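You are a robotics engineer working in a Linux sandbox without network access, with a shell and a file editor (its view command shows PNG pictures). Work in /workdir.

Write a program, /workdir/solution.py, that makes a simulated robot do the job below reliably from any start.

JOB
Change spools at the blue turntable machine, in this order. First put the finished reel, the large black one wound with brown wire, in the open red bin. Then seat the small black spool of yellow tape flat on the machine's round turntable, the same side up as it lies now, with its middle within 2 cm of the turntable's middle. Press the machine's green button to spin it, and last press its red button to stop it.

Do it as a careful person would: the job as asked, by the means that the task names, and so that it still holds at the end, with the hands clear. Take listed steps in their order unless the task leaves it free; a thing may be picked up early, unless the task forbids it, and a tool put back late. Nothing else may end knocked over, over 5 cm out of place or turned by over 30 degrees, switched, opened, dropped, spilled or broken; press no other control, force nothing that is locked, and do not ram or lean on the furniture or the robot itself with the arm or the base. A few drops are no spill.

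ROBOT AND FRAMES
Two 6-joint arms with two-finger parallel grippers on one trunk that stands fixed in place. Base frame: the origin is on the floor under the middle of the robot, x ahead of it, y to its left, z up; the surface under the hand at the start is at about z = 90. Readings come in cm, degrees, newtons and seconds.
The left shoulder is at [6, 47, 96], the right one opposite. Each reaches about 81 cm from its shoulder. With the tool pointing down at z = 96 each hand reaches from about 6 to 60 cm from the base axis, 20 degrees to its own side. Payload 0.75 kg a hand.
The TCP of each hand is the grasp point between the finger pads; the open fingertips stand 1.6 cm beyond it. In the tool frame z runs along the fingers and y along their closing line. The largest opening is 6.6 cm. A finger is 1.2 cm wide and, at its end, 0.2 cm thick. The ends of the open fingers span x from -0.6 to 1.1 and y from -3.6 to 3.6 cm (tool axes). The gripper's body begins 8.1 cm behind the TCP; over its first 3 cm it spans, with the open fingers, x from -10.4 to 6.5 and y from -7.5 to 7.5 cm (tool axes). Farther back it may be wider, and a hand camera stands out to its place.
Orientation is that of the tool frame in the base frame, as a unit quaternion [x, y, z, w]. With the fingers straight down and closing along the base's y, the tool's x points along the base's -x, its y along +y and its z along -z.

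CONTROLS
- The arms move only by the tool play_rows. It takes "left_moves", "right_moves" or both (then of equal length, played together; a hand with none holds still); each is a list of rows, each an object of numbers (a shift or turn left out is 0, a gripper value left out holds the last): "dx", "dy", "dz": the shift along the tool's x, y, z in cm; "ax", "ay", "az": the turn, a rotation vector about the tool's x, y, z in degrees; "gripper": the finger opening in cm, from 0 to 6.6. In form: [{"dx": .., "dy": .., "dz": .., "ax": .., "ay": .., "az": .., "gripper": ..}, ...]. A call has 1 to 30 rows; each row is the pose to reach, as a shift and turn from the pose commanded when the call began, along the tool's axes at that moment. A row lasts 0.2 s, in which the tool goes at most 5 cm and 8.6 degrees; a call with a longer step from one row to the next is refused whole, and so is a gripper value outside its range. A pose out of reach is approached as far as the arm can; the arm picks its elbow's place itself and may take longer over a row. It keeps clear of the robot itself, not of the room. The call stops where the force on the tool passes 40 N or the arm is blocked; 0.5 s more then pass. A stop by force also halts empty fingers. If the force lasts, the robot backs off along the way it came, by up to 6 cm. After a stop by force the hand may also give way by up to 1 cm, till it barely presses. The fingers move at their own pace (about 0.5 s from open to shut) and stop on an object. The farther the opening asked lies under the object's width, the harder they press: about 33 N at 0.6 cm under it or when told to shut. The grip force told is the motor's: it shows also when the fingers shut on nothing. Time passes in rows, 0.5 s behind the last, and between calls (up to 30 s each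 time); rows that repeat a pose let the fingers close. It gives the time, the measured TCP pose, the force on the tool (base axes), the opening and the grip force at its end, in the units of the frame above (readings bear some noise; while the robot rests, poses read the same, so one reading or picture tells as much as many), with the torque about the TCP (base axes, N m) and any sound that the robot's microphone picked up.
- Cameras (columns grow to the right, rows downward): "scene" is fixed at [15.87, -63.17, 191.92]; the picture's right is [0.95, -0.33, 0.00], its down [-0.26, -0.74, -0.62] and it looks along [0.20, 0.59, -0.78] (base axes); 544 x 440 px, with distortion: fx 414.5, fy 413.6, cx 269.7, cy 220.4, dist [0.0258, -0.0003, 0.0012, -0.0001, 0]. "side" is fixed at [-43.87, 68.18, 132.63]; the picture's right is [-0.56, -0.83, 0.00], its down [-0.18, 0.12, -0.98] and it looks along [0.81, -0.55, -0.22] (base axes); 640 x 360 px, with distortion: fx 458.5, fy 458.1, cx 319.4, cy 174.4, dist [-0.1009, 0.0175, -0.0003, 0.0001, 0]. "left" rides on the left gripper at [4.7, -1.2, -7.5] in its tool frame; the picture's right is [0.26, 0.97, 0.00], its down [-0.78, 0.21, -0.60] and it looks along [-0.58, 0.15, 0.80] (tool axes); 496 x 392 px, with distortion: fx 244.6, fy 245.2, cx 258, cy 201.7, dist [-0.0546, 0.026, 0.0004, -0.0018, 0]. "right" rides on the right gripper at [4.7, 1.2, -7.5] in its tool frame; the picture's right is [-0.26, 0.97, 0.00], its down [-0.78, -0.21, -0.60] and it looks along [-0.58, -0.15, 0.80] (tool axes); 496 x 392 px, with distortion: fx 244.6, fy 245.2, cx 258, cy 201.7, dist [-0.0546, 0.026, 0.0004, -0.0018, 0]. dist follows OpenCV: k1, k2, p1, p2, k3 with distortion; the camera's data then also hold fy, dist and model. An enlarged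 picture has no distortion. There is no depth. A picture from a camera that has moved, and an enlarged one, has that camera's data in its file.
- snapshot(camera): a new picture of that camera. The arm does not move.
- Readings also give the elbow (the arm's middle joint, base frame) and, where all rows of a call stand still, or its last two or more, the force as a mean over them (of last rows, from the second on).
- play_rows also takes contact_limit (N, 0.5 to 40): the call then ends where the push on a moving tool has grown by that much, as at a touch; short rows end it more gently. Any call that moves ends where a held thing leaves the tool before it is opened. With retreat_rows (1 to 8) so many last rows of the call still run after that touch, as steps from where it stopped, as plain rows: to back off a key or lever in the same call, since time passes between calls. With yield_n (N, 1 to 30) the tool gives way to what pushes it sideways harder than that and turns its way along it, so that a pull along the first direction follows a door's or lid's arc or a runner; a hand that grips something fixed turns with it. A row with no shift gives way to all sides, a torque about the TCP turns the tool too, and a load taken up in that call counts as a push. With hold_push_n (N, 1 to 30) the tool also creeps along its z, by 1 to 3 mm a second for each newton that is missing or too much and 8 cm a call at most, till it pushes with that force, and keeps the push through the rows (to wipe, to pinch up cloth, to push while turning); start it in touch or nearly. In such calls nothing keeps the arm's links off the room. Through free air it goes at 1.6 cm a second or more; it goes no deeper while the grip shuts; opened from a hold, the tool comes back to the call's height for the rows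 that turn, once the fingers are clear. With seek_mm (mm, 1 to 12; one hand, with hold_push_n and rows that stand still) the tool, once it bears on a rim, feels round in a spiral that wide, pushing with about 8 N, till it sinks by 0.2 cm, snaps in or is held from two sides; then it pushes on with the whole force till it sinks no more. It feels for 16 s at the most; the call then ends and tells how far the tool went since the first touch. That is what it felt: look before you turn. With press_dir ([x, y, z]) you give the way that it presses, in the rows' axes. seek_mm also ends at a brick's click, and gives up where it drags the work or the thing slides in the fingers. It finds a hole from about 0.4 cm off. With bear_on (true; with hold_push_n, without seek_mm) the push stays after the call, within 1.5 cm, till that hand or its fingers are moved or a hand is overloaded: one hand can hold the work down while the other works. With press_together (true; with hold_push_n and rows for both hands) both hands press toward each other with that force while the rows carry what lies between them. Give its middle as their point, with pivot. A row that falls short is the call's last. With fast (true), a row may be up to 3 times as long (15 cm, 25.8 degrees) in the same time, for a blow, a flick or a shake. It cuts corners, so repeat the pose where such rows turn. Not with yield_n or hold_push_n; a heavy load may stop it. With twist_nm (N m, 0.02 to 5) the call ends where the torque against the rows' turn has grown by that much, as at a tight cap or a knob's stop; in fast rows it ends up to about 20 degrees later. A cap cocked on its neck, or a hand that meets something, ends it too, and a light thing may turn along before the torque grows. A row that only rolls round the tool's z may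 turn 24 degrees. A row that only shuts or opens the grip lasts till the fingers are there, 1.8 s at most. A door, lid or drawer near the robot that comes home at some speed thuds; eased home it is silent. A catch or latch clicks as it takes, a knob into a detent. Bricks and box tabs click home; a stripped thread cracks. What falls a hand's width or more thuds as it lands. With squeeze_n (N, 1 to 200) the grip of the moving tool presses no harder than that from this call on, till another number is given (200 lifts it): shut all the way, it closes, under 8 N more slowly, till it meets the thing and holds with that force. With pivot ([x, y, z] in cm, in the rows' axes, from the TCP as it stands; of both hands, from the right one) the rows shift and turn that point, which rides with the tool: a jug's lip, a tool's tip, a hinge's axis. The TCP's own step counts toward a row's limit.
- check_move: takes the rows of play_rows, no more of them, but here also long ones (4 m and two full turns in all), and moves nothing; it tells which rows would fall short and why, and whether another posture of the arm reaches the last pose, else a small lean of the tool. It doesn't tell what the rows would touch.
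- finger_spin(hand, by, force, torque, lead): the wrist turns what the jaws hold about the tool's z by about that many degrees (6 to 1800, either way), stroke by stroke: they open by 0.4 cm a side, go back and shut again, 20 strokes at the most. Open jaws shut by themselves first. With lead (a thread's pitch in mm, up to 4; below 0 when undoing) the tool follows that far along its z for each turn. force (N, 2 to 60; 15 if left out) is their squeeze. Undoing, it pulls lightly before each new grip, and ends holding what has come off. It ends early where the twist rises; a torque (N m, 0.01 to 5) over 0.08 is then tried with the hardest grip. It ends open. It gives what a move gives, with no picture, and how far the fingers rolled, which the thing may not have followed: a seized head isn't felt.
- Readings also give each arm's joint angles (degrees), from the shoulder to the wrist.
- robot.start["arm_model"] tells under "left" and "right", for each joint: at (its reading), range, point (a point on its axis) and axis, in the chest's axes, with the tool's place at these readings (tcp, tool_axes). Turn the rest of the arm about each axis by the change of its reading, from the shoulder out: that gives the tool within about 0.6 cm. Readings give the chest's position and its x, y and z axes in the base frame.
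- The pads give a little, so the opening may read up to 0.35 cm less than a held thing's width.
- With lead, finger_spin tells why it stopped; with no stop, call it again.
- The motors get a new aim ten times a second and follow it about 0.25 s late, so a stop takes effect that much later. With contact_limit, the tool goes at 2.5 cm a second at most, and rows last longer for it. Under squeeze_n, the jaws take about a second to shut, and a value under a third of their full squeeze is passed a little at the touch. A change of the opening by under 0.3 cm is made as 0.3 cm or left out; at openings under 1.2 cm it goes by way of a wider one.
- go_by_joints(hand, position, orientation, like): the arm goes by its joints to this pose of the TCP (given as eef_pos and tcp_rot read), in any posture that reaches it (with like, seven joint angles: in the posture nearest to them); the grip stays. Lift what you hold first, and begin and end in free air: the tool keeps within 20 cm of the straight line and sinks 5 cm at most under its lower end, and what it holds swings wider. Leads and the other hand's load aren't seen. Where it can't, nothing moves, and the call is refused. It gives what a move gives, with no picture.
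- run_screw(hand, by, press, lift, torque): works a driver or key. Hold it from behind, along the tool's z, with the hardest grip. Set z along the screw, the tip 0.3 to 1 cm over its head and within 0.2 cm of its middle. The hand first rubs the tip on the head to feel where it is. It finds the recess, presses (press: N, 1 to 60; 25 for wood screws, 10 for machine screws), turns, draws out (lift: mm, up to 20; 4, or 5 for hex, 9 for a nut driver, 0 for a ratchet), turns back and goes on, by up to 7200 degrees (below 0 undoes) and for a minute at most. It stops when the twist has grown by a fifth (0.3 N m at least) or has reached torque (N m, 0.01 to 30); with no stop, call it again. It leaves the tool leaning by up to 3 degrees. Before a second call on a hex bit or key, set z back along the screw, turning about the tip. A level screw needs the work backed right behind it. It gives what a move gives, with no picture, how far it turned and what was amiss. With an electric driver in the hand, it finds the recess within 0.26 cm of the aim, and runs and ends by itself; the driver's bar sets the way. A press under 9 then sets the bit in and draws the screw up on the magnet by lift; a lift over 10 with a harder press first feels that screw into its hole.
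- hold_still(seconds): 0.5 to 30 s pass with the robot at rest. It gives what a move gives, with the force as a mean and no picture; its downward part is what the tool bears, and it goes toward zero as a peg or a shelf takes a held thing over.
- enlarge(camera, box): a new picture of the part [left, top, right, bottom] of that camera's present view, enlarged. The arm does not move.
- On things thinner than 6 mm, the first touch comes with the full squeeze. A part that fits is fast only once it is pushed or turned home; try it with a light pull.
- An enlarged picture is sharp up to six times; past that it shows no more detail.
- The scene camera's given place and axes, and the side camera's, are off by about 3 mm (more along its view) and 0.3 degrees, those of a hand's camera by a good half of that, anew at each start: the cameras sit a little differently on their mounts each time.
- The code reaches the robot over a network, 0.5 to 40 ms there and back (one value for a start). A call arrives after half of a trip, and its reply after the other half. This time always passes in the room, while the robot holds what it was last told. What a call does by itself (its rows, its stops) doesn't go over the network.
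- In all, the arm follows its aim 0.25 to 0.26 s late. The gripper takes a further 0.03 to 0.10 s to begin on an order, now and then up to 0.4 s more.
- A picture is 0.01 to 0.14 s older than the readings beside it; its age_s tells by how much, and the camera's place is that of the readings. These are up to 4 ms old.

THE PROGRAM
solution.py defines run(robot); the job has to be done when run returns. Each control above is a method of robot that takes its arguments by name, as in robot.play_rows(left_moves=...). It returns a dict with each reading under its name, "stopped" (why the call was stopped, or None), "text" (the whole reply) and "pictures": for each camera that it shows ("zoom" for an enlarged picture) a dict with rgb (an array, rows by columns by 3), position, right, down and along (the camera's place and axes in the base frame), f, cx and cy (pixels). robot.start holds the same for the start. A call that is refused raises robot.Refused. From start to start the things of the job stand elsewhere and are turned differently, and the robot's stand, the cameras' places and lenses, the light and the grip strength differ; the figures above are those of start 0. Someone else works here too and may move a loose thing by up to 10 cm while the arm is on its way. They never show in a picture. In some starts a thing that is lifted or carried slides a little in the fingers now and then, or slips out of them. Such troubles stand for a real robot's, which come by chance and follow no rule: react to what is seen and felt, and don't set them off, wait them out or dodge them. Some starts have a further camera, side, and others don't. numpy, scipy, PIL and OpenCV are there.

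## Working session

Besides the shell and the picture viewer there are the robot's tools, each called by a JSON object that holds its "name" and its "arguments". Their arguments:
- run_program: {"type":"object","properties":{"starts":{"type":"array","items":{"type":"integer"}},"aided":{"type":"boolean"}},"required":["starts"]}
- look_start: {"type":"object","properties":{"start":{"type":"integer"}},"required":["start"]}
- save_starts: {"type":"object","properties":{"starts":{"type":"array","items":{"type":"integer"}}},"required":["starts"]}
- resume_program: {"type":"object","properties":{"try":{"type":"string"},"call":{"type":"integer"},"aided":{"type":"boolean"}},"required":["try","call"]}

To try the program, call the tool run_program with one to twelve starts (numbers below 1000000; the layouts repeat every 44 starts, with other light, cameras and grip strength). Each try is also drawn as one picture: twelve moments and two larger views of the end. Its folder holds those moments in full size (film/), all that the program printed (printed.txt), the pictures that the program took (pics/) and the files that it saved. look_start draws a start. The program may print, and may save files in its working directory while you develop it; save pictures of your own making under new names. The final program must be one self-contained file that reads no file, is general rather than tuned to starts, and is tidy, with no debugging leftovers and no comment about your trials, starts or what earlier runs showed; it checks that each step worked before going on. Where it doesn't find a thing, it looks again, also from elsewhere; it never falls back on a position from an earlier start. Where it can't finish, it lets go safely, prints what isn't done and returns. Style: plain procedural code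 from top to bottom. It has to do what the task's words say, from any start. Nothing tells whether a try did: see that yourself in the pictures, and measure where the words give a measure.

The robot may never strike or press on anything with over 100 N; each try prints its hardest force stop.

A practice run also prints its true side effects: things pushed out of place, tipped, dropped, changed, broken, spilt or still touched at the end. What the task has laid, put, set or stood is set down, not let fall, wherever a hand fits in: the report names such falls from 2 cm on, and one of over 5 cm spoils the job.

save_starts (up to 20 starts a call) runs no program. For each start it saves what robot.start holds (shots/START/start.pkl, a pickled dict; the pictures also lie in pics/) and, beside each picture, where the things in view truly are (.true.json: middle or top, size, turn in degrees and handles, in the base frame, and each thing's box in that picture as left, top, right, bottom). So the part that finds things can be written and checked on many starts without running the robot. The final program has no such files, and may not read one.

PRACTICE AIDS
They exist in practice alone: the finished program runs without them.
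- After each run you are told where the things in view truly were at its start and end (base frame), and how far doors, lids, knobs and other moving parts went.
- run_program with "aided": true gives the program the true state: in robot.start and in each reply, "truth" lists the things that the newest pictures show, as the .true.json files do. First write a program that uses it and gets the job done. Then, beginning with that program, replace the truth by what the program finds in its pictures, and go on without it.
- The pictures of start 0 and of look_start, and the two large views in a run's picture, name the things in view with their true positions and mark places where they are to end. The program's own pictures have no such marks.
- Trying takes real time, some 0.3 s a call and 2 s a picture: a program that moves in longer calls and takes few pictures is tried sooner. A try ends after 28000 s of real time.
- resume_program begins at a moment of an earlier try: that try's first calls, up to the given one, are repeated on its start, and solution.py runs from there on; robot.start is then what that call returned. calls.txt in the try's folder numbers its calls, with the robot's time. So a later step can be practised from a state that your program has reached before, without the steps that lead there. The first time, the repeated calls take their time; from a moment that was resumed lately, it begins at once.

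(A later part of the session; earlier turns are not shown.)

```bash
cd /workdir; mkdir -p dev; cat > dev/summ.py <<'E'
import pickle, json, glob, os, numpy as np
for s in sorted(int(x) for x in os.listdir('shots')):
    d=pickle.load(open(f'shots/{s}/start.pkl','rb'))
    T={}
    for f in glob.glob(f'shots/{s}/pics/*.true.json'):
        for t in json.load(open(f))['things']: T[t['name']]=t
    print('==',s, list(d['pictures']), 'L',d['left_eef_pos'],'R',d['right_eef_pos'],'chest',d['chest position'],d['chest axes'][0], 'sh',d['arm_model']['left']['point'][1],d['arm_model']['right']['point'][1])
    sc=d['pictures']['scene']; print('   scene',sc['position'],sc['along'],sc['f'],sc['rgb'].shape, 'side' in d['pictures'] and d['pictures']['side']['position'])
    for n,t in T.items():
        print('   ',n,t.get('centre',t.get('top')),t.get('size',''),t.get('yaw',''),t.get('axis',''))
E
python3 dev/summ.py | head -220
```

```text
== 0 ['scene', 'right', 'left', 'side'] L [25.89, 13.22, 117.29] R [30.06, -46.97, 115.79] chest [0.01, 0.0, 96.01] [1.0, 0.0, 0.0] sh [6.0, 47.0, 0.0] [6.0, -47.0, 0.0]
   scene [ 15.87 -63.17 191.92] [ 0.2025  0.5867 -0.7841] 414.5 (440, 544, 3) [-43.87  68.18 132.63]
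    welding wire reel [38.9, -23.1, 93.0] [10.0, 9.8, 6.0] -127.0 
    finished parts bin [55.1, -42.0, 93.7] [10.5, 17.0, 7.5] -110.0 
    label tape [37.6, -4.4, 91.4] [6.4, 6.2, 2.8] -126.0 
    wheel balancer table top [60.0, 35.0, 101.7] [41.4, 41.4] -90.0 
    wheel balancer start button [31.2, 21.4, 95.0]   [1.0, 0.0, 0.0]
    wheel balancer stop button [31.2, 16.6, 95.0]   [1.0, 0.0, 0.0]
    wheel balancer table [60.0, 35.0, 101.1]   [0.0, 0.0, 1.0]
    aero bench drawer [43.3, -30.0, 77.3]   [-1.0, 0.0, 0.0]
== 1 ['scene', 'right', 'left', 'side'] L [29.03, 30.16, 117.38] R [30.04, -47.0, 115.85] chest [0.01, -0.01, 95.99] [1.0, 0.0, 0.0] sh [6.0, 47.0, 0.0] [6.0, -47.0, 0.0]
   scene [ 41.08 -59.25 186.24] [-0.0411  0.5796 -0.8139] 359.9 (440, 544, 3) [-35.95  72.47 126.8 ]
    welding wire reel [42.8, -13.9, 93.0] [10.0, 9.8, 6.0] 132.0 
    finished parts bin [49.0, -32.7, 93.7] [10.5, 17.0, 7.5] -11.0 
    label tape [38.2, 7.7, 91.4] [6.4, 6.2, 2.8] -79.0 
    wheel balancer table top [60.0, 40.0, 101.7] [41.4, 41.4] -90.0 
    wheel balancer start button [31.2, 26.4, 95.0]   [1.0, 0.0, 0.0]
    wheel balancer stop button [31.2, 21.6, 95.0]   [1.0, 0.0, 0.0]
    wheel balancer table [60.0, 40.0, 101.1]   [0.0, 0.0, 1.0]
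== 2 ['scene', 'right', 'left', 'side'] L [31.22, 27.96, 117.39] R [30.08, -47.05, 115.84] chest [-0.0, -0.01, 96.03] [1.0, 0.0, 0.0] sh [6.0, 47.0, 0.0] [6.0, -47.0, 0.0]
   scene [ 35.94 -72.58 170.92] [-0.0023  0.7451 -0.6669] 425.5 (440, 544, 3) [ 40.73  98.18 137.16]
    welding wire reel [54.4, -8.0, 93.0] [10.0, 9.8, 6.0] 16.0 
    finished parts bin [59.4, -26.1, 93.7] [10.5, 17.0, 7.5] 21.0 
    label tape [41.7, 2.5, 91.4] [6.4, 6.2, 2.8] 36.0 
    wheel balancer table top [60.0, 35.0, 101.7] [41.4, 41.4] -90.0 
    wheel balancer start button [31.2, 21.4, 95.0]   [1.0, 0.0, 0.0]
    wheel balancer stop button [31.2, 16.6, 95.0]   [1.0, 0.0, 0.0]
    wheel balancer table [60.0, 35.0, 101.1]   [0.0, 0.0, 1.0]
    aero bench drawer [43.3, -30.0, 77.3]   [-1.0, 0.0, 0.0]
== 3 ['scene', 'right', 'left', 'side'] L [26.73, 32.26, 117.4] R [30.06, -47.05, 115.82] chest [-0.01, 0.0, 96.0] [1.0, 0.0, 0.0] sh [6.0, 47.0, 0.0] [6.0, -47.0, 0.0]
   scene [-24.3   32.92 189.6 ] [ 0.5689 -0.187  -0.8009] 373.1 (440, 544, 3) [-77.15  67.17 157.66]
    welding wire reel [54.5, 0.8, 93.0] [10.0, 9.8, 6.0] 166.0 
    finished parts bin [41.0, -20.8, 93.7] [10.5, 17.0, 7.5] -109.0 
    label tape [49.7, 17.3, 91.4] [6.4, 6.2, 2.8] 142.0 
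    wheel balancer table top [65.0, 50.0, 101.7] [41.4, 41.4] -90.0 
    wheel balancer start button [36.2, 36.4, 95.0]   [1.0, 0.0, 0.0]
    wheel balancer stop button [36.2, 31.6, 95.0]   [1.0, 0.0, 0.0]
== 4 ['scene', 'right', 'left', 'side'] L [27.93, 21.89, 117.3] R [30.07, -47.02, 115.88] chest [-0.0, -0.01, 96.01] [1.0, 0.0, 0.0] sh [6.0, 47.0, 0.0] [6.0, -47.0, 0.0]
   scene [ 51.29 -89.57 210.98] [-0.0033  0.65   -0.7599] 529.3 (440, 544, 3) [ -5.02 125.99 152.55]
    welding wire reel [51.7, -8.6, 93.0] [10.0, 9.8, 6.0] 59.0 
    finished parts bin [60.9, -32.4, 93.7] [10.5, 17.0, 7.5] 26.0 
    label tape [54.6, 5.9, 91.4] [6.4, 6.2, 2.8] 157.0 
    wheel balancer table top [75.0, 40.0, 101.7] [41.4, 41.4] -90.0 
    wheel balancer start button [46.2, 26.4, 95.0]   [1.0, 0.0, 0.0]
    wheel balancer stop button [46.2, 21.6, 95.0]   [1.0, 0.0, 0.0]
== 5 ['scene', 'right', 'left', 'side'] L [26.7, 11.42, 117.26] R [25.49, -65.6, 116.65] chest [-0.0, 0.01, 95.98] [1.0, 0.0, 0.0] sh [6.0, 47.0, 0.0] [6.0, -47.0, 0.0]
   scene [ 18.32  62.61 187.1 ] [ 0.2149 -0.5674 -0.7949] 381.2 (440, 544, 3) [ -83.97 -121.19  173.61]
    welding wire reel [56.3, -33.1, 93.0] [10.0, 9.8, 6.0] -149.0 
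    finished parts bin [35.4, -41.7, 93.7] [10.5, 17.0, 7.5] -8.0 
    label tape [48.9, -15.9, 91.4] [6.4, 6.2, 2.8] -176.0 
    wheel balancer table top [65.0, 30.0, 101.7] [41.4, 41.4] -90.0 
    wheel balancer start button [36.2, 16.4, 95.0]   [1.0, 0.0, 0.0]
    wheel balancer stop button [36.2, 11.6, 95.0]   [1.0, 0.0, 0.0]
== 6 ['scene', 'right', 'left', 'side'] L [27.53, 22.38, 117.29] R [30.05, -47.02, 115.85] chest [0.0, 0.02, 96.0] [1.0, 0.0, 0.0] sh [6.0, 47.0, 0.0] [6.0, -47.0, 0.0]
   scene [ 28.51 -64.48 180.6 ] [ 0.1207  0.6552 -0.7458] 389.7 (440, 544, 3) [-58.58  83.71 134.42]
    welding wire reel [51.8, -5.9, 93.0] [10.0, 9.8, 6.0] 112.0 
    finished parts bin [42.6, -34.1, 93.7] [10.5, 17.0, 7.5] -102.0 
    label tape [38.9, -3.2, 91.4] [6.4, 6.2, 2.8] -84.0 
    wheel balancer table top [70.0, 35.0, 101.7] [41.4, 41.4] -90.0 
    wheel balancer start button [41.2, 21.4, 95.0]   [1.0, 0.0, 0.0]
    wheel balancer stop button [41.2, 16.6, 95.0]   [1.0, 0.0, 0.0]
== 7 ['scene', 'right', 'left', 'side'] L [30.43, 18.33, 117.29] R [30.07, -46.98, 115.78] chest [0.0, -0.01, 96.0] [1.0, 0.0, 0.0] sh [6.0, 47.0, 0.0] [6.0, -47.0, 0.0]
   scene [ 27.79 122.39 179.15] [ 0.0536 -0.8387 -0.5419] 590.0 (440, 544, 3) [  22.85 -166.96  152.59]
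    welding wire reel [46.7, -22.0, 93.0] [10.0, 9.8, 6.0] 103.0 
    finished parts bin [45.9, -39.5, 93.7] [10.5, 17.0, 7.5] -69.0 
    label tape [47.8, -4.9, 91.4] [6.4, 6.2, 2.8] 44.0 
    wheel balancer table top [60.0, 35.0, 101.7] [41.4, 41.4] -90.0 
    wheel balancer start button [31.2, 21.4, 95.0]   [1.0, 0.0, 0.0]
    wheel balancer stop button [31.2, 16.6, 95.0]   [1.0, 0.0, 0.0]
    wheel balancer table [60.0, 35.0, 101.1]   [0.0, 0.0, 1.0]
    aero bench drawer [43.3, -30.0, 77.3]   [-1.0, 0.0, 0.0]
== 8 ['scene', 'right', 'left', 'side'] L [26.91, 23.09, 117.29] R [30.04, -46.98, 115.81] chest [-0.0, -0.01, 96.0] [1.0, 0.0, 0.0] sh [6.0, 47.0, 0.0] [6.0, -47.0, 0.0]
   scene [ 41.35 -79.41 178.21] [-0.0459  0.6644 -0.746 ] 351.2 (440, 544, 3) [ -13.72 -164.3   160.04]
    welding wire reel [39.4, -11.3, 93.0] [10.0, 9.8, 6.0] 1.0 
    finished parts bin [40.6, -45.7, 93.7] [10.5, 17.0, 7.5] 35.0 
    label tape [44.3, 4.7, 91.4] [6.4, 6.2, 2.8] 153.0 
    wheel balancer table top [60.0, 35.0, 101.7] [41.4, 41.4] -90.0 
    wheel balancer start button [31.2, 21.4, 95.0]   [1.0, 0.0, 0.0]
    wheel balancer stop button [31.2, 16.6, 95.0]   [1.0, 0.0, 0.0]
    wheel balancer table [60.0, 35.0, 101.1]   [0.0, 0.0, 1.0]
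    aero bench drawer [43.3, -30.0, 77.3]   [-1.0, 0.0, 0.0]
== 9 ['scene', 'right', 'left', 'side'] L [26.85, 32.14, 117.41] R [30.06, -47.05, 115.83] chest [-0.0, 0.02, 96.0] [1.0, 0.0, 0.0] sh [6.0, 47.0, 0.0] [6.0, -47.0, 0.0]
   scene [-29.42  48.11 181.14] [ 0.6474 -0.3296 -0.6872] 416.8 (440, 544, 3) [  2.93 -85.35 137.6 ]
    welding wire reel [39.2, -6.8, 93.0] [10.0, 9.8, 6.0] 112.0 
    finished parts bin [60.6, -29.4, 93.7] [10.5, 17.0, 7.5] 61.0 
    label tape [51.1, 7.3, 91.4] [6.4, 6.2, 2.8] 73.0 
    wheel balancer table top [60.0, 45.0, 101.7] [41.4, 41.4] -90.0 
    wheel balancer start button [31.2, 31.4, 95.0]   [1.0, 0.0, 0.0]
    wheel balancer stop button [31.2, 26.6, 95.0]   [1.0, 0.0, 0.0]
    wheel balancer table [60.0, 45.0, 101.1]   [0.0, 0.0, 1.0]
== 10 ['scene', 'right', 'left', 'side'] L [27.07, 22.94, 119.94] R [30.02, -47.01, 115.88] chest [0.01, 0.02, 96.02] [1.0, 0.0, 0.0] sh [6.0, 47.0, 0.0] [6.0, -47.0, 0.0]
   scene [ -26.86 -108.42  224.76] [ 0.3236  0.6689 -0.6692] 590.0 (440, 544, 3) [-47.    91.27 164.72]
    welding wire reel [30.5, -15.3, 93.0] [10.0, 9.8, 6.0] -160.0 
    finished parts bin [39.5, -31.2, 93.7] [10.5, 17.0, 7.5] -82.0 
    label tape [28.0, -2.8, 91.4] [6.4, 6.2, 2.8] 161.0 
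    wheel balancer table top [60.0, 35.0, 101.7] [41.4, 41.4] -90.0 
    wheel balancer start button [31.2, 21.4, 95.0]   [1.0, 0.0, 0.0]
    wheel balancer stop button [31.2, 16.6, 95.0]   [1.0, 0.0, 0.0]
    wheel balancer table [60.0, 35.0, 101.1]   [0.0, 0.0, 1.0]
    aero bench drawer [43.3, -30.0, 77.3]   [-1.0, 0.0, 0.0]
== 11 ['scene', 'right', 'left', 'side'] L [32.19, 30.53, 117.42] R [30.06, -47.05, 115.86] chest [-0.01, -0.0, 96.0] [1.0, 0.0, 0.0] sh [6.0, 47.0, 0.0] [6.0, -47.0, 0.0]
   scene [ 21.05 -54.82 192.1 ] [ 0.0923  0.5679 -0.8179] 360.5 (440, 544, 3) [-44.46  69.85 132.87]
    welding wire reel [50.4, -13.9, 93.0] [10.0, 9.8, 6.0] 100.0 
    finished parts bin [32.6, -32.3, 93.7] [10.5, 17.0, 7.5] 128.0 
    label tape [44.5, 6.3, 91.4] [6.4, 6.2, 2.8] -105.0 
    wheel balancer table top [60.0, 45.0, 101.7] [41.4, 41.4] -90.0 
    wheel balancer start button [31.2, 31.4, 95.0]   [1.0, 0.0, 0.0]
    wheel balancer stop button [31.2, 26.6, 95.0]   [1.0, 0.0, 0.0]
    wheel balancer table [60.0, 45.0, 101.1]   [0.0, 0.0, 1.0]
== 12 ['scene', 'right', 'left', 'side'] L [29.36, 19.83, 117.31] R [30.06, -47.05, 115.83] chest [-0.0, -0.0, 95.99] [1.0, 0.0, 0.0] sh [6.0, 47.0, 0.0] [6.0, -47.0, 0.0]
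   scene [ 39.48  81.91 173.3 ] [-0.0436 -0.7119 -0.7009] 355.6 (440, 544, 3) [-35.42  62.25 147.39]
    welding wire reel [34.9, -13.9, 93.0] [10.0, 9.8, 6.0] 40.0 
    finished parts bin [38.2, -42.7, 93.7] [10.5, 17.0, 7.5] -171.0 
    label tape [31.9, -1.0, 91.4] [6.4, 6.2, 2.8] 140.0 
    wheel balancer table top [60.0, 35.0, 101.7] [41.4, 41.4] -90.0 
    wheel balancer start button [31.2, 21.4, 95.0]   [1.0, 0.0, 0.0]
    wheel balancer stop button [31.2, 16.6, 95.0]   [1.0, 0.0, 0.0]
    wheel balancer table [60.0, 35.0, 101.1]   [0.0, 0.0, 1.0]
    aero bench drawer [43.3, -30.0, 77.3]   [-1.0, 0.0, 0.0]
== 13 ['scene', 'right', 'left', 'side'] L [27.23, 39.06, 117.37] R [30.05, -47.06, 115.85] chest [0.0, 0.0, 96.01] [1.0, 0.0, 0.0] sh [6.0, 47.0, 0.0] [6.0, -47.0, 0.0]
   scene [-26.61  54.15 176.66] [ 0.6483 -0.3864 -0.656 ] 419.6 (440, 544, 3) [-124.7    74.4   136.76]
    welding wire reel [39.6, -5.1, 93.0] [10.0, 9.8, 6.0] -46.0 
    finished parts bin [59.7, -22.1, 93.7] [10.5, 17.0, 7.5] -72.0 
    label tape [48.1, 13.4, 91.4] [6.4, 6.2, 2.8] -154.0 
    wheel balancer table top [60.0, 45.0, 101.7] [41.4, 41.4] -90.0 
    wheel balancer start button [31.2, 31.4, 95.0]   [1.0, 0.0, 0.0]
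    wheel balancer stop button [31.2, 26.6, 95.0]   [1.0, 0.0, 0.0]
    wheel balancer table [60.0, 45.0, 101.1]   [0.0, 0.0, 1.0]
== 14 ['scene', 'right', 'left', 'side'] L [29.1, 20.24, 117.33] R [30.03, -46.99, 115.81] chest [0.0, -0.02, 96.0] [1.0, 0.0, 0.0] sh [6.0, 47.0, 0.0] [6.0, -47.0, 0.0]
   scene [ 53.43  62.97 191.4 ] [-0.0816 -0.5077 -0.8577] 347.6 (440, 544, 3) [   9.14 -122.33  132.15]
    welding wire reel [57.9, -12.4, 93.0] [10.0, 9.8, 6.0] 178.0 
    finished parts bin [57.7, -32.6, 93.7] [10.5, 17.0, 7.5] 67.0 
    label tape [42.4, -1.8, 91.4] [6.4, 6.2, 2.8] -152.0 
    wheel balancer table top [70.0, 35.0, 101.7] [41.4, 41.4] -90.0 
    wheel balancer start button [41.2, 21.4, 95.0]   [1.0, 0.0, 0.0]
    wheel balancer stop button [41.2, 16.6, 95.0]   [1.0, 0.0, 0.0]
== 15 ['scene', 'right', 'left', 'side'] L [29.85, 33.72, 117.35] R [30.02, -47.02, 115.83] chest [-0.0, -0.0, 96.01] [1.0, 0.0, 0.0] sh [6.0, 47.0, 0.0] [6.0, -47.0, 0.0]
   scene [-45.03  48.32 214.58] [ 0.5961 -0.2693 -0.7564] 548.3 (440, 544, 3) [-49.93  60.61 126.82]
    welding wire reel [32.4, -5.3, 93.0] [10.0, 9.8, 6.0] 135.0 
    finished parts bin [56.0, -32.2, 93.7] [10.5, 17.0, 7.5] 172.0 
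    label tape [35.6, 7.3, 91.4] [6.4, 6.2, 2.8] -70.0 
    wheel balancer table top [60.0, 45.0, 101.7] [41.4, 41.4] -90.0 
    wheel balancer start button [31.2, 31.4, 95.0]   [1.0, 0.0, 0.0]
    wheel balancer stop button [31.2, 26.6, 95.0]   [1.0, 0.0, 0.0]
    wheel balancer table [60.0, 45.0, 101.1]   [0.0, 0.0, 1.0]
== 16 ['scene', 'right', 'left', 'side'] L [28.36, 21.25, 117.33] R [30.04, -46.97, 115.81] chest [0.01, -0.0, 96.0] [1.0, 0.0, 0.0] sh [6.0, 47.0, 0.0] [6.0, -47.0, 0.0]
   scene [ 30.45  63.88 188.26] [ 0.0374 -0.5346 -0.8443] 337.8 (440, 544, 3) [ -75.87 -184.48  143.13]
    welding wire reel [42.8, -10.0, 93.0] [10.0, 9.8, 6.0] -8.0 
    finished parts bin [39.2, -32.2, 93.7] [10.5, 17.0, 7.5] 161.0 
    label tape [46.2, 4.5, 91.4] [6.4, 6.2, 2.8] -172.0 
    wheel balancer table top [60.0, 35.0, 101.7] [41.4, 41.4] -90.0 
    wheel balancer start button [31.2, 21.4, 95.0]   [1.0, 0.0, 0.0]
    wheel balancer stop button [31.2, 16.6, 95.0]   [1.0, 0.0, 0.0]
    wheel balancer table [60.0, 35.0, 101.1]   [0.0, 0.0, 1.0]
    aero bench drawer [43.3, -30.0, 77.3]   [-1.0, 0.0, 0.0]
== 17 ['scene', 'right', 'left', 'side'] L [26.81, 11.14, 117.21] R [27.06, -10.42, 117.25] chest [-0.01, -0.03, 96.0] [1.0, 0.0004, 0.0] sh [6.0, 47.0, 0.0] [6.0, -47.0, 0.0]
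   scene [  49.26 -108.94  191.85] [-0.0483  0.7559 -0.6529] 556.4 (440, 544, 3) [  20.98 -168.52  155.16]
    welding wire reel [35.1, -13.0, 93.0] [10.0, 9.8, 6.0] -15.0 
    finished parts bin [54.9, -39.2, 93.7] [10.5, 17.0, 7.5] -130.0 
    label tape [48.6, -6.1, 91.4] [6.4, 6.2, 2.8] 109.0 
    wheel balancer table top [65.0, 30.0, 101.7] [41.4, 41.4] -90.0 
    wheel balancer start button [36.2, 16.4, 95.0]   [1.0, 0.0, 0.0]
    wheel balancer stop button [36.2, 11.6, 95.0]   [1.0, 0.0, 0.0]
== 18 ['scene', 'right', 'left', 'side'] L [24.18, 34.18, 120.76] R [30.04, -47.0, 115.86] chest [0.01, 0.01, 95.98] [1.0, 0.0, 0.0] sh [6.0, 47.0, 0.0] [6.0, -47.0, 0.0]
   scene [ 28.91 -72.11 172.3 ] [ 0.0457  0.7417 -0.6692] 396.3 (440, 544, 3) [-42.63  68.01 133.31]
    welding wire reel [39.8, -9.2, 93.0] [10.0, 9.8, 6.0] 174.0 
    finished parts bin [46.4, -29.9, 93.7] [10.5, 17.0, 7.5] -7.0 
    label tape [39.5, 15.2, 91.4] [6.4, 6.2, 2.8] 33.0 
    wheel balancer table top [60.0, 45.0, 101.7] [41.4, 41.4] -90.0 
    wheel balancer start button [31.2, 31.4, 95.0]   [1.0, 0.0, 0.0]
    wheel balancer stop button [31.2, 26.6, 95.0]   [1.0, 0.0, 0.0]
    wheel balancer table [60.0, 45.0, 101.1]   [0.0, 0.0, 1.0]
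== 19 ['scene', 'right', 'left', 'side'] L [27.92, 21.91, 119.72] R [30.07, -47.03, 115.82] chest [0.0, 0.02, 95.99] [1.0, 0.0, 0.0] sh [6.0, 47.0, 0.0] [6.0, -47.0, 0.0]
   scene [ 38.91 -64.29 187.22] [-0.0256  0.6008 -0.799 ] 368.6 (440, 544, 3) [-119.08   86.06  145.77]
    welding wire reel [29.9, -11.8, 93.0] [10.0, 9.8, 6.0] -53.0 
    finished parts bin [37.6, -37.8, 93.7] [10.5, 17.0, 7.5] 100.0 
    label tape [34.4, 8.8, 91.4] [6.4, 6.2, 2.8] -159.0 
    wheel balancer table top [60.0, 40.0, 101.7] [41.4, 41.4] -90.0 
    wheel balancer start button [31.2, 26.4, 95.0]   [1.0, 0.0, 0.0]
    wheel balancer stop button [31.2, 21.6, 95.0]   [1.0, 0.0, 0.0]
    wheel balancer table [60.0, 40.0, 101.1]   [0.0, 0.0, 1.0]
== 20 ['scene', 'right', 'left', 'side'] L [30.15, 29.04, 117.35] R [30.08, -46.97, 115.81] chest [0.0, 0.0, 96.0] [1.0, 0.0, 0.0] sh [6.0, 47.0, 0.0] [6.0, -47.0, 0.0]
   scene [-25.86  48.33 179.75] [ 0.6004 -0.3969 -0.6942] 399.8 (440, 544, 3) [-70.56  87.44 135.29]
    welding wire reel [38.4, -8.0, 93.0] [10.0, 9.8, 6.0] 146.0 
    finished parts bin [43.1, -38.4, 93.7] [10.5, 17.0, 7.5] -86.0 
    label tape [36.2, 7.2, 91.4] [6.4, 6.2, 2.8] 66.0 
    wheel balancer table top [60.0, 40.0, 101.7] [41.4, 41.4] -90.0 
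    wheel balancer start button [31.2, 26.4, 95.0]   [1.0, 0.0, 0.0]
    wheel balancer stop button [31.2, 21.6, 95.0]   [1.0, 0.0, 0.0]
    wheel balancer table [60.0, 40.0, 101.1]   [0.0, 0.0, 1.0]
== 21 ['scene', 'right', 'left', 'side'] L [25.61, 13.63, 117.24] R [30.06, -47.0, 115.83] chest [-0.01, -0.01, 96.01] [1.0, 0.0, 0.0] sh [6.0, 47.0, 0.0] [6.0, -47.0, 0.0]
   scene [ 20.76 -94.85 212.3 ] [ 0.0806  0.6322 -0.7706] 487.6 (440, 544, 3) [  10.38 -128.1   159.53]
    welding wire reel [50.6, -26.2, 93.0] [10.0, 9.8, 6.0] -33.0 
    finished parts bin [42.1, -50.7, 93.7] [10.5, 17.0, 7.5] -91.0 
    label tape [32.4, 2.9, 91.4] [6.4, 6.2, 2.8] -118.0 
    wheel balancer table top [60.0, 35.0, 101.7] [41.4, 41.4] -90.0 
    wheel balancer start button [31.2, 21.4, 95.0]   [1.0, 0.0, 0.0]
    wheel balancer stop button [31.2, 16.6, 95.0]   [1.0, 0.0, 0.0]
    wheel balancer table [60.0, 35.0, 101.1]   [0.0, 0.0, 1.0]
    aero bench drawer [43.3, -30.0, 77.3]   [-1.0, 0.0, 0.0]
== 22 ['scene', 'right', 'left', 'side'] L [27.85, 21.85, 117.33] R [30.08, -47.01, 115.85] chest [-0.0, -0.02, 96.0] [1.0, 0.0, 0.0] sh [6.0, 47.0, 0.0] [6.0, -47.0, 0.0]
   scene [ 44.97  67.57 191.52] [-0.0432 -0.5051 -0.862 ] 344.8 (440, 544, 3) [-98.24  84.75 181.29]
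    welding wire reel [59.1, -8.9, 93.0] [10.0, 9.8, 6.0] 7.0 
    finished parts bin [47.6, -23.8, 93.7] [10.5, 17.0, 7.5] -70.0 
    label tape [44.1, 3.5, 91.4] [6.4, 6.2, 2.8] -166.0 
    wheel balancer table top [65.0, 40.0, 101.7] [41.4, 41.4] -90.0 
    wheel balancer start button [36.2, 26.4, 95.0]   [1.0, 0.0, 0.0]
    wheel balancer stop button [36.2, 21.6, 95.0]   [1.0, 0.0, 0.0]
    wheel balancer table [65.0, 40.0, 101.1]   [0.0, 0.0, 1.0]
== 23 ['scene', 'right', 'left', 'side'] L [27.3, 22.56, 117.39] R [30.06, -47.07, 115.83] chest [-0.01, 0.0, 95.98] [1.0, 0.0, 0.0] sh [6.0, 47.0, 0.0] [6.0, -47.0, 0.0]
   scene [ 27.08 -57.56 186.91] [ 0.0585  0.628  -0.776 ] 417.3 (440, 544, 3) [ -1.41 -82.5  132.14]
    welding wire reel [52.1, -8.2, 93.0] [10.0, 9.8, 6.0] -106.0 
    finished parts bin [39.6, -25.9, 93.7] [10.5, 17.0, 7.5] -98.0 
    label tape [40.3, 5.2, 91.4] [6.4, 6.2, 2.8] -146.0 
    wheel balancer table top [60.0, 40.0, 101.7] [41.4, 41.4] -90.0 
    wheel balancer start button [31.2, 26.4, 95.0]   [1.0, 0.0, 0.0]
    wheel balancer stop button [31.2, 21.6, 95.0]   [1.0, 0.0, 0.0]
    wheel balancer table [60.0, 40.0, 101.1]   [0.0, 0.0, 1.0]
== 24 ['scene', 'right', 'left', 'side'] L [28.68, 20.89, 117.32] R [30.05, -46.97, 115.84] chest [-0.01, 0.02, 96.0] [1.0, 0.0, 0.0] sh [6.0, 47.0, 0.0] [6.0, -47.0, 0.0]
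   scene [-17.75  55.26 180.65] [ 0.5334 -0.4929 -0.6874] 453.4 (440, 544, 3) [-42.92  65.13 126.04]
```

```bash
cd /workdir; cat > dev/mont.py <<'E'
import pickle,sys,numpy as np,cv2
cam=sys.argv[1]; ss=[int(x) for x in sys.argv[3:]]
ims=[]
for s in ss:
    d=pickle.load(open(f'shots/{s}/start.pkl','rb'))
    im=d['pictures'][cam]['rgb'][:,:,::-1].copy()
    cv2.putText(im,str(s),(5,25),0,0.9,(0,255,255),2)
    ims.append(im)
while len(ims)%4: ims.append(ims[0]*0)
cv2.imwrite(sys.argv[2],np.vstack([np.hstack(ims[i:i+4]) for i in range(0,len(ims),4)]))
E
mkdir -p v; python3 dev/mont.py scene v/a.png 0 1 2 3 4 5 6 7 8 9 10 11; python3 dev/mont.py scene v/b.png 12 13 14 15 16 17 18 19 20 21 22 23; python3 dev/summ.py | sed -n '220,300p' | grep -v -e "table \[" -e drawer -e "stop but"
```

```text
   scene [-17.75  55.26 180.65] [ 0.5334 -0.4929 -0.6874] 453.4 (440, 544, 3) [-42.92  65.13 126.04]
    welding wire reel [34.2, -15.9, 93.0] [10.0, 9.8, 6.0] 21.0 
    finished parts bin [43.9, -43.4, 93.7] [10.5, 17.0, 7.5] -130.0 
    label tape [40.5, -1.1, 91.4] [6.4, 6.2, 2.8] 16.0 
    wheel balancer table top [60.0, 35.0, 101.7] [41.4, 41.4] -90.0 
    wheel balancer start button [31.2, 21.4, 95.0]   [1.0, 0.0, 0.0]
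== 25 ['scene', 'right', 'left', 'side'] L [28.03, 42.14, 117.42] R [30.02, -46.98, 115.88] chest [0.01, 0.01, 96.02] [1.0, 0.0, 0.0] sh [6.0, 47.0, 0.0] [6.0, -47.0, 0.0]
   scene [ 20.49 -65.96 179.43] [ 0.1116  0.727  -0.6775] 440.9 (440, 544, 3) [-19.64  94.79 137.47]
    welding wire reel [46.9, 8.0, 93.0] [10.0, 9.8, 6.0] 100.0 
    finished parts bin [49.9, -21.4, 93.7] [10.5, 17.0, 7.5] -171.0 
    label tape [30.2, 5.3, 91.4] [6.4, 6.2, 2.8] -72.0 
    wheel balancer table top [60.0, 50.0, 101.7] [41.4, 41.4] -90.0 
    wheel balancer start button [31.2, 36.4, 95.0]   [1.0, 0.0, 0.0]
== 26 ['scene', 'right', 'left', 'side'] L [30.13, 18.7, 117.27] R [30.03, -47.03, 115.83] chest [0.0, 0.02, 95.99] [1.0, 0.0, 0.0] sh [6.0, 47.0, 0.0] [6.0, -47.0, 0.0]
   scene [ 28.61 -67.74 188.2 ] [ 0.1423  0.6032 -0.7848] 374.9 (440, 544, 3) [ -14.56 -118.62  148.53]
    welding wire reel [49.2, -25.0, 93.0] [10.0, 9.8, 6.0] -31.0 
    finished parts bin [61.2, -44.8, 93.7] [10.5, 17.0, 7.5] -178.0 
    label tape [66.3, -7.9, 91.4] [6.4, 6.2, 2.8] -61.0 
    wheel balancer table top [70.0, 35.0, 101.7] [41.4, 41.4] -90.0 
    wheel balancer start button [41.2, 21.4, 95.0]   [1.0, 0.0, 0.0]
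== 27 ['scene', 'right', 'left', 'side'] L [29.23, 20.11, 117.31] R [30.05, -47.0, 115.85] chest [0.01, 0.01, 96.01] [1.0, 0.0, 0.0] sh [6.0, 47.0, 0.0] [6.0, -47.0, 0.0]
   scene [-18.71  49.42 180.47] [ 0.5203 -0.4606 -0.7192] 406.6 (440, 544, 3) [ 29.89 134.23 146.31]
    welding wire reel [41.2, -9.4, 93.0] [10.0, 9.8, 6.0] 10.0 
    finished parts bin [33.0, -34.8, 93.7] [10.5, 17.0, 7.5] -170.0 
    label tape [28.4, 2.2, 91.4] [6.4, 6.2, 2.8] -97.0 
    wheel balancer table top [60.0, 35.0, 101.7] [41.4, 41.4] -90.0 
    wheel balancer start button [31.2, 21.4, 95.0]   [1.0, 0.0, 0.0]
== 28 ['scene', 'right', 'left', 'side'] L [30.06, 46.97, 116.88] R [30.32, -18.39, 117.29] chest [0.0, 0.0, 96.0] [1.0, 0.0, 0.0] sh [6.0, 47.0, 0.0] [6.0, -47.0, 0.0]
   scene [ 42.14  69.75 179.48] [-0.0802 -0.673  -0.7353] 356.7 (440, 544, 3) [   4.94 -102.68  136.94]
    welding wire reel [36.0, -26.8, 93.0] [10.0, 9.8, 6.0] 27.0 
    finished parts bin [41.3, -53.0, 93.7] [10.5, 17.0, 7.5] 40.0 
    label tape [39.4, -7.8, 91.4] [6.4, 6.2, 2.8] -119.0 
    wheel balancer table top [60.0, 25.0, 101.7] [41.4, 41.4] -90.0 
    wheel balancer start button [31.2, 11.4, 95.0]   [1.0, 0.0, 0.0]
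== 29 ['scene', 'right', 'left', 'side'] L [33.24, 44.82, 117.36] R [30.06, -47.0, 115.86] chest [0.0, -0.0, 96.0] [1.0, 0.0, 0.0] sh [6.0, 47.0, 0.0] [6.0, -47.0, 0.0]
   scene [ 47.46 -84.04 214.14] [-0.035   0.6466 -0.762 ] 533.9 (440, 544, 3) [ 26.2  108.61 149.91]
    welding wire reel [49.9, 9.5, 93.0] [10.0, 9.8, 6.0] -68.0 
    finished parts bin [66.8, -25.6, 93.7] [10.5, 17.0, 7.5] -178.0 
    label tape [69.7, 14.3, 91.4] [6.4, 6.2, 2.8] 76.0 
    wheel balancer table top [65.0, 50.0, 101.7] [41.4, 41.4] -90.0 
    wheel balancer start button [36.2, 36.4, 95.0]   [1.0, 0.0, 0.0]
== 30 ['scene', 'right', 'left', 'side'] L [26.93, 23.0, 119.55] R [30.02, -47.03, 115.79] chest [-0.0, -0.01, 96.01] [1.0, 0.0, 0.0] sh [6.0, 47.0, 0.0] [6.0, -47.0, 0.0]
   scene [-21.    50.4  178.02] [ 0.5535 -0.4638 -0.6918] 409.2 (440, 544, 3) [ 39.18  96.3  150.05]
    welding wire reel [34.3, -4.7, 93.0] [10.0, 9.8, 6.0] -108.0 
    finished parts bin [36.4, -37.7, 93.7] [10.5, 17.0, 7.5] 49.0 
    label tape [45.2, -4.2, 91.4] [6.4, 6.2, 2.8] 91.0 
    wheel balancer table top [60.0, 35.0, 101.7] [41.4, 41.4] -90.0 
    wheel balancer start button [31.2, 21.4, 95.0]   [1.0, 0.0, 0.0]
== 31 ['scene', 'right', 'left', 'side'] L [27.88, 21.94, 117.39] R [30.05, -47.04, 115.88] chest [-0.0, -0.01, 95.99] [1.0, 0.0, 0.0] sh [6.0, 47.0, 0.0] [6.0, -47.0, 0.0]
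   scene [ 34.18 -71.13 172.46] [ 0.0069  0.7188 -0.6952] 398.6 (440, 544, 3) [  15.36 -123.74  134.64]
    welding wire reel [39.4, -11.9, 93.0] [10.0, 9.8, 6.0] -103.0 
    finished parts bin [42.4, -32.4, 93.7] [10.5, 17.0, 7.5] 75.0 
    label tape [46.6, 3.4, 91.4] [6.4, 6.2, 2.8] 179.0 
    wheel balancer table top [60.0, 35.0, 101.7] [41.4, 41.4] -90.0 
    wheel balancer start button [31.2, 21.4, 95.0]   [1.0, 0.0, 0.0]
```

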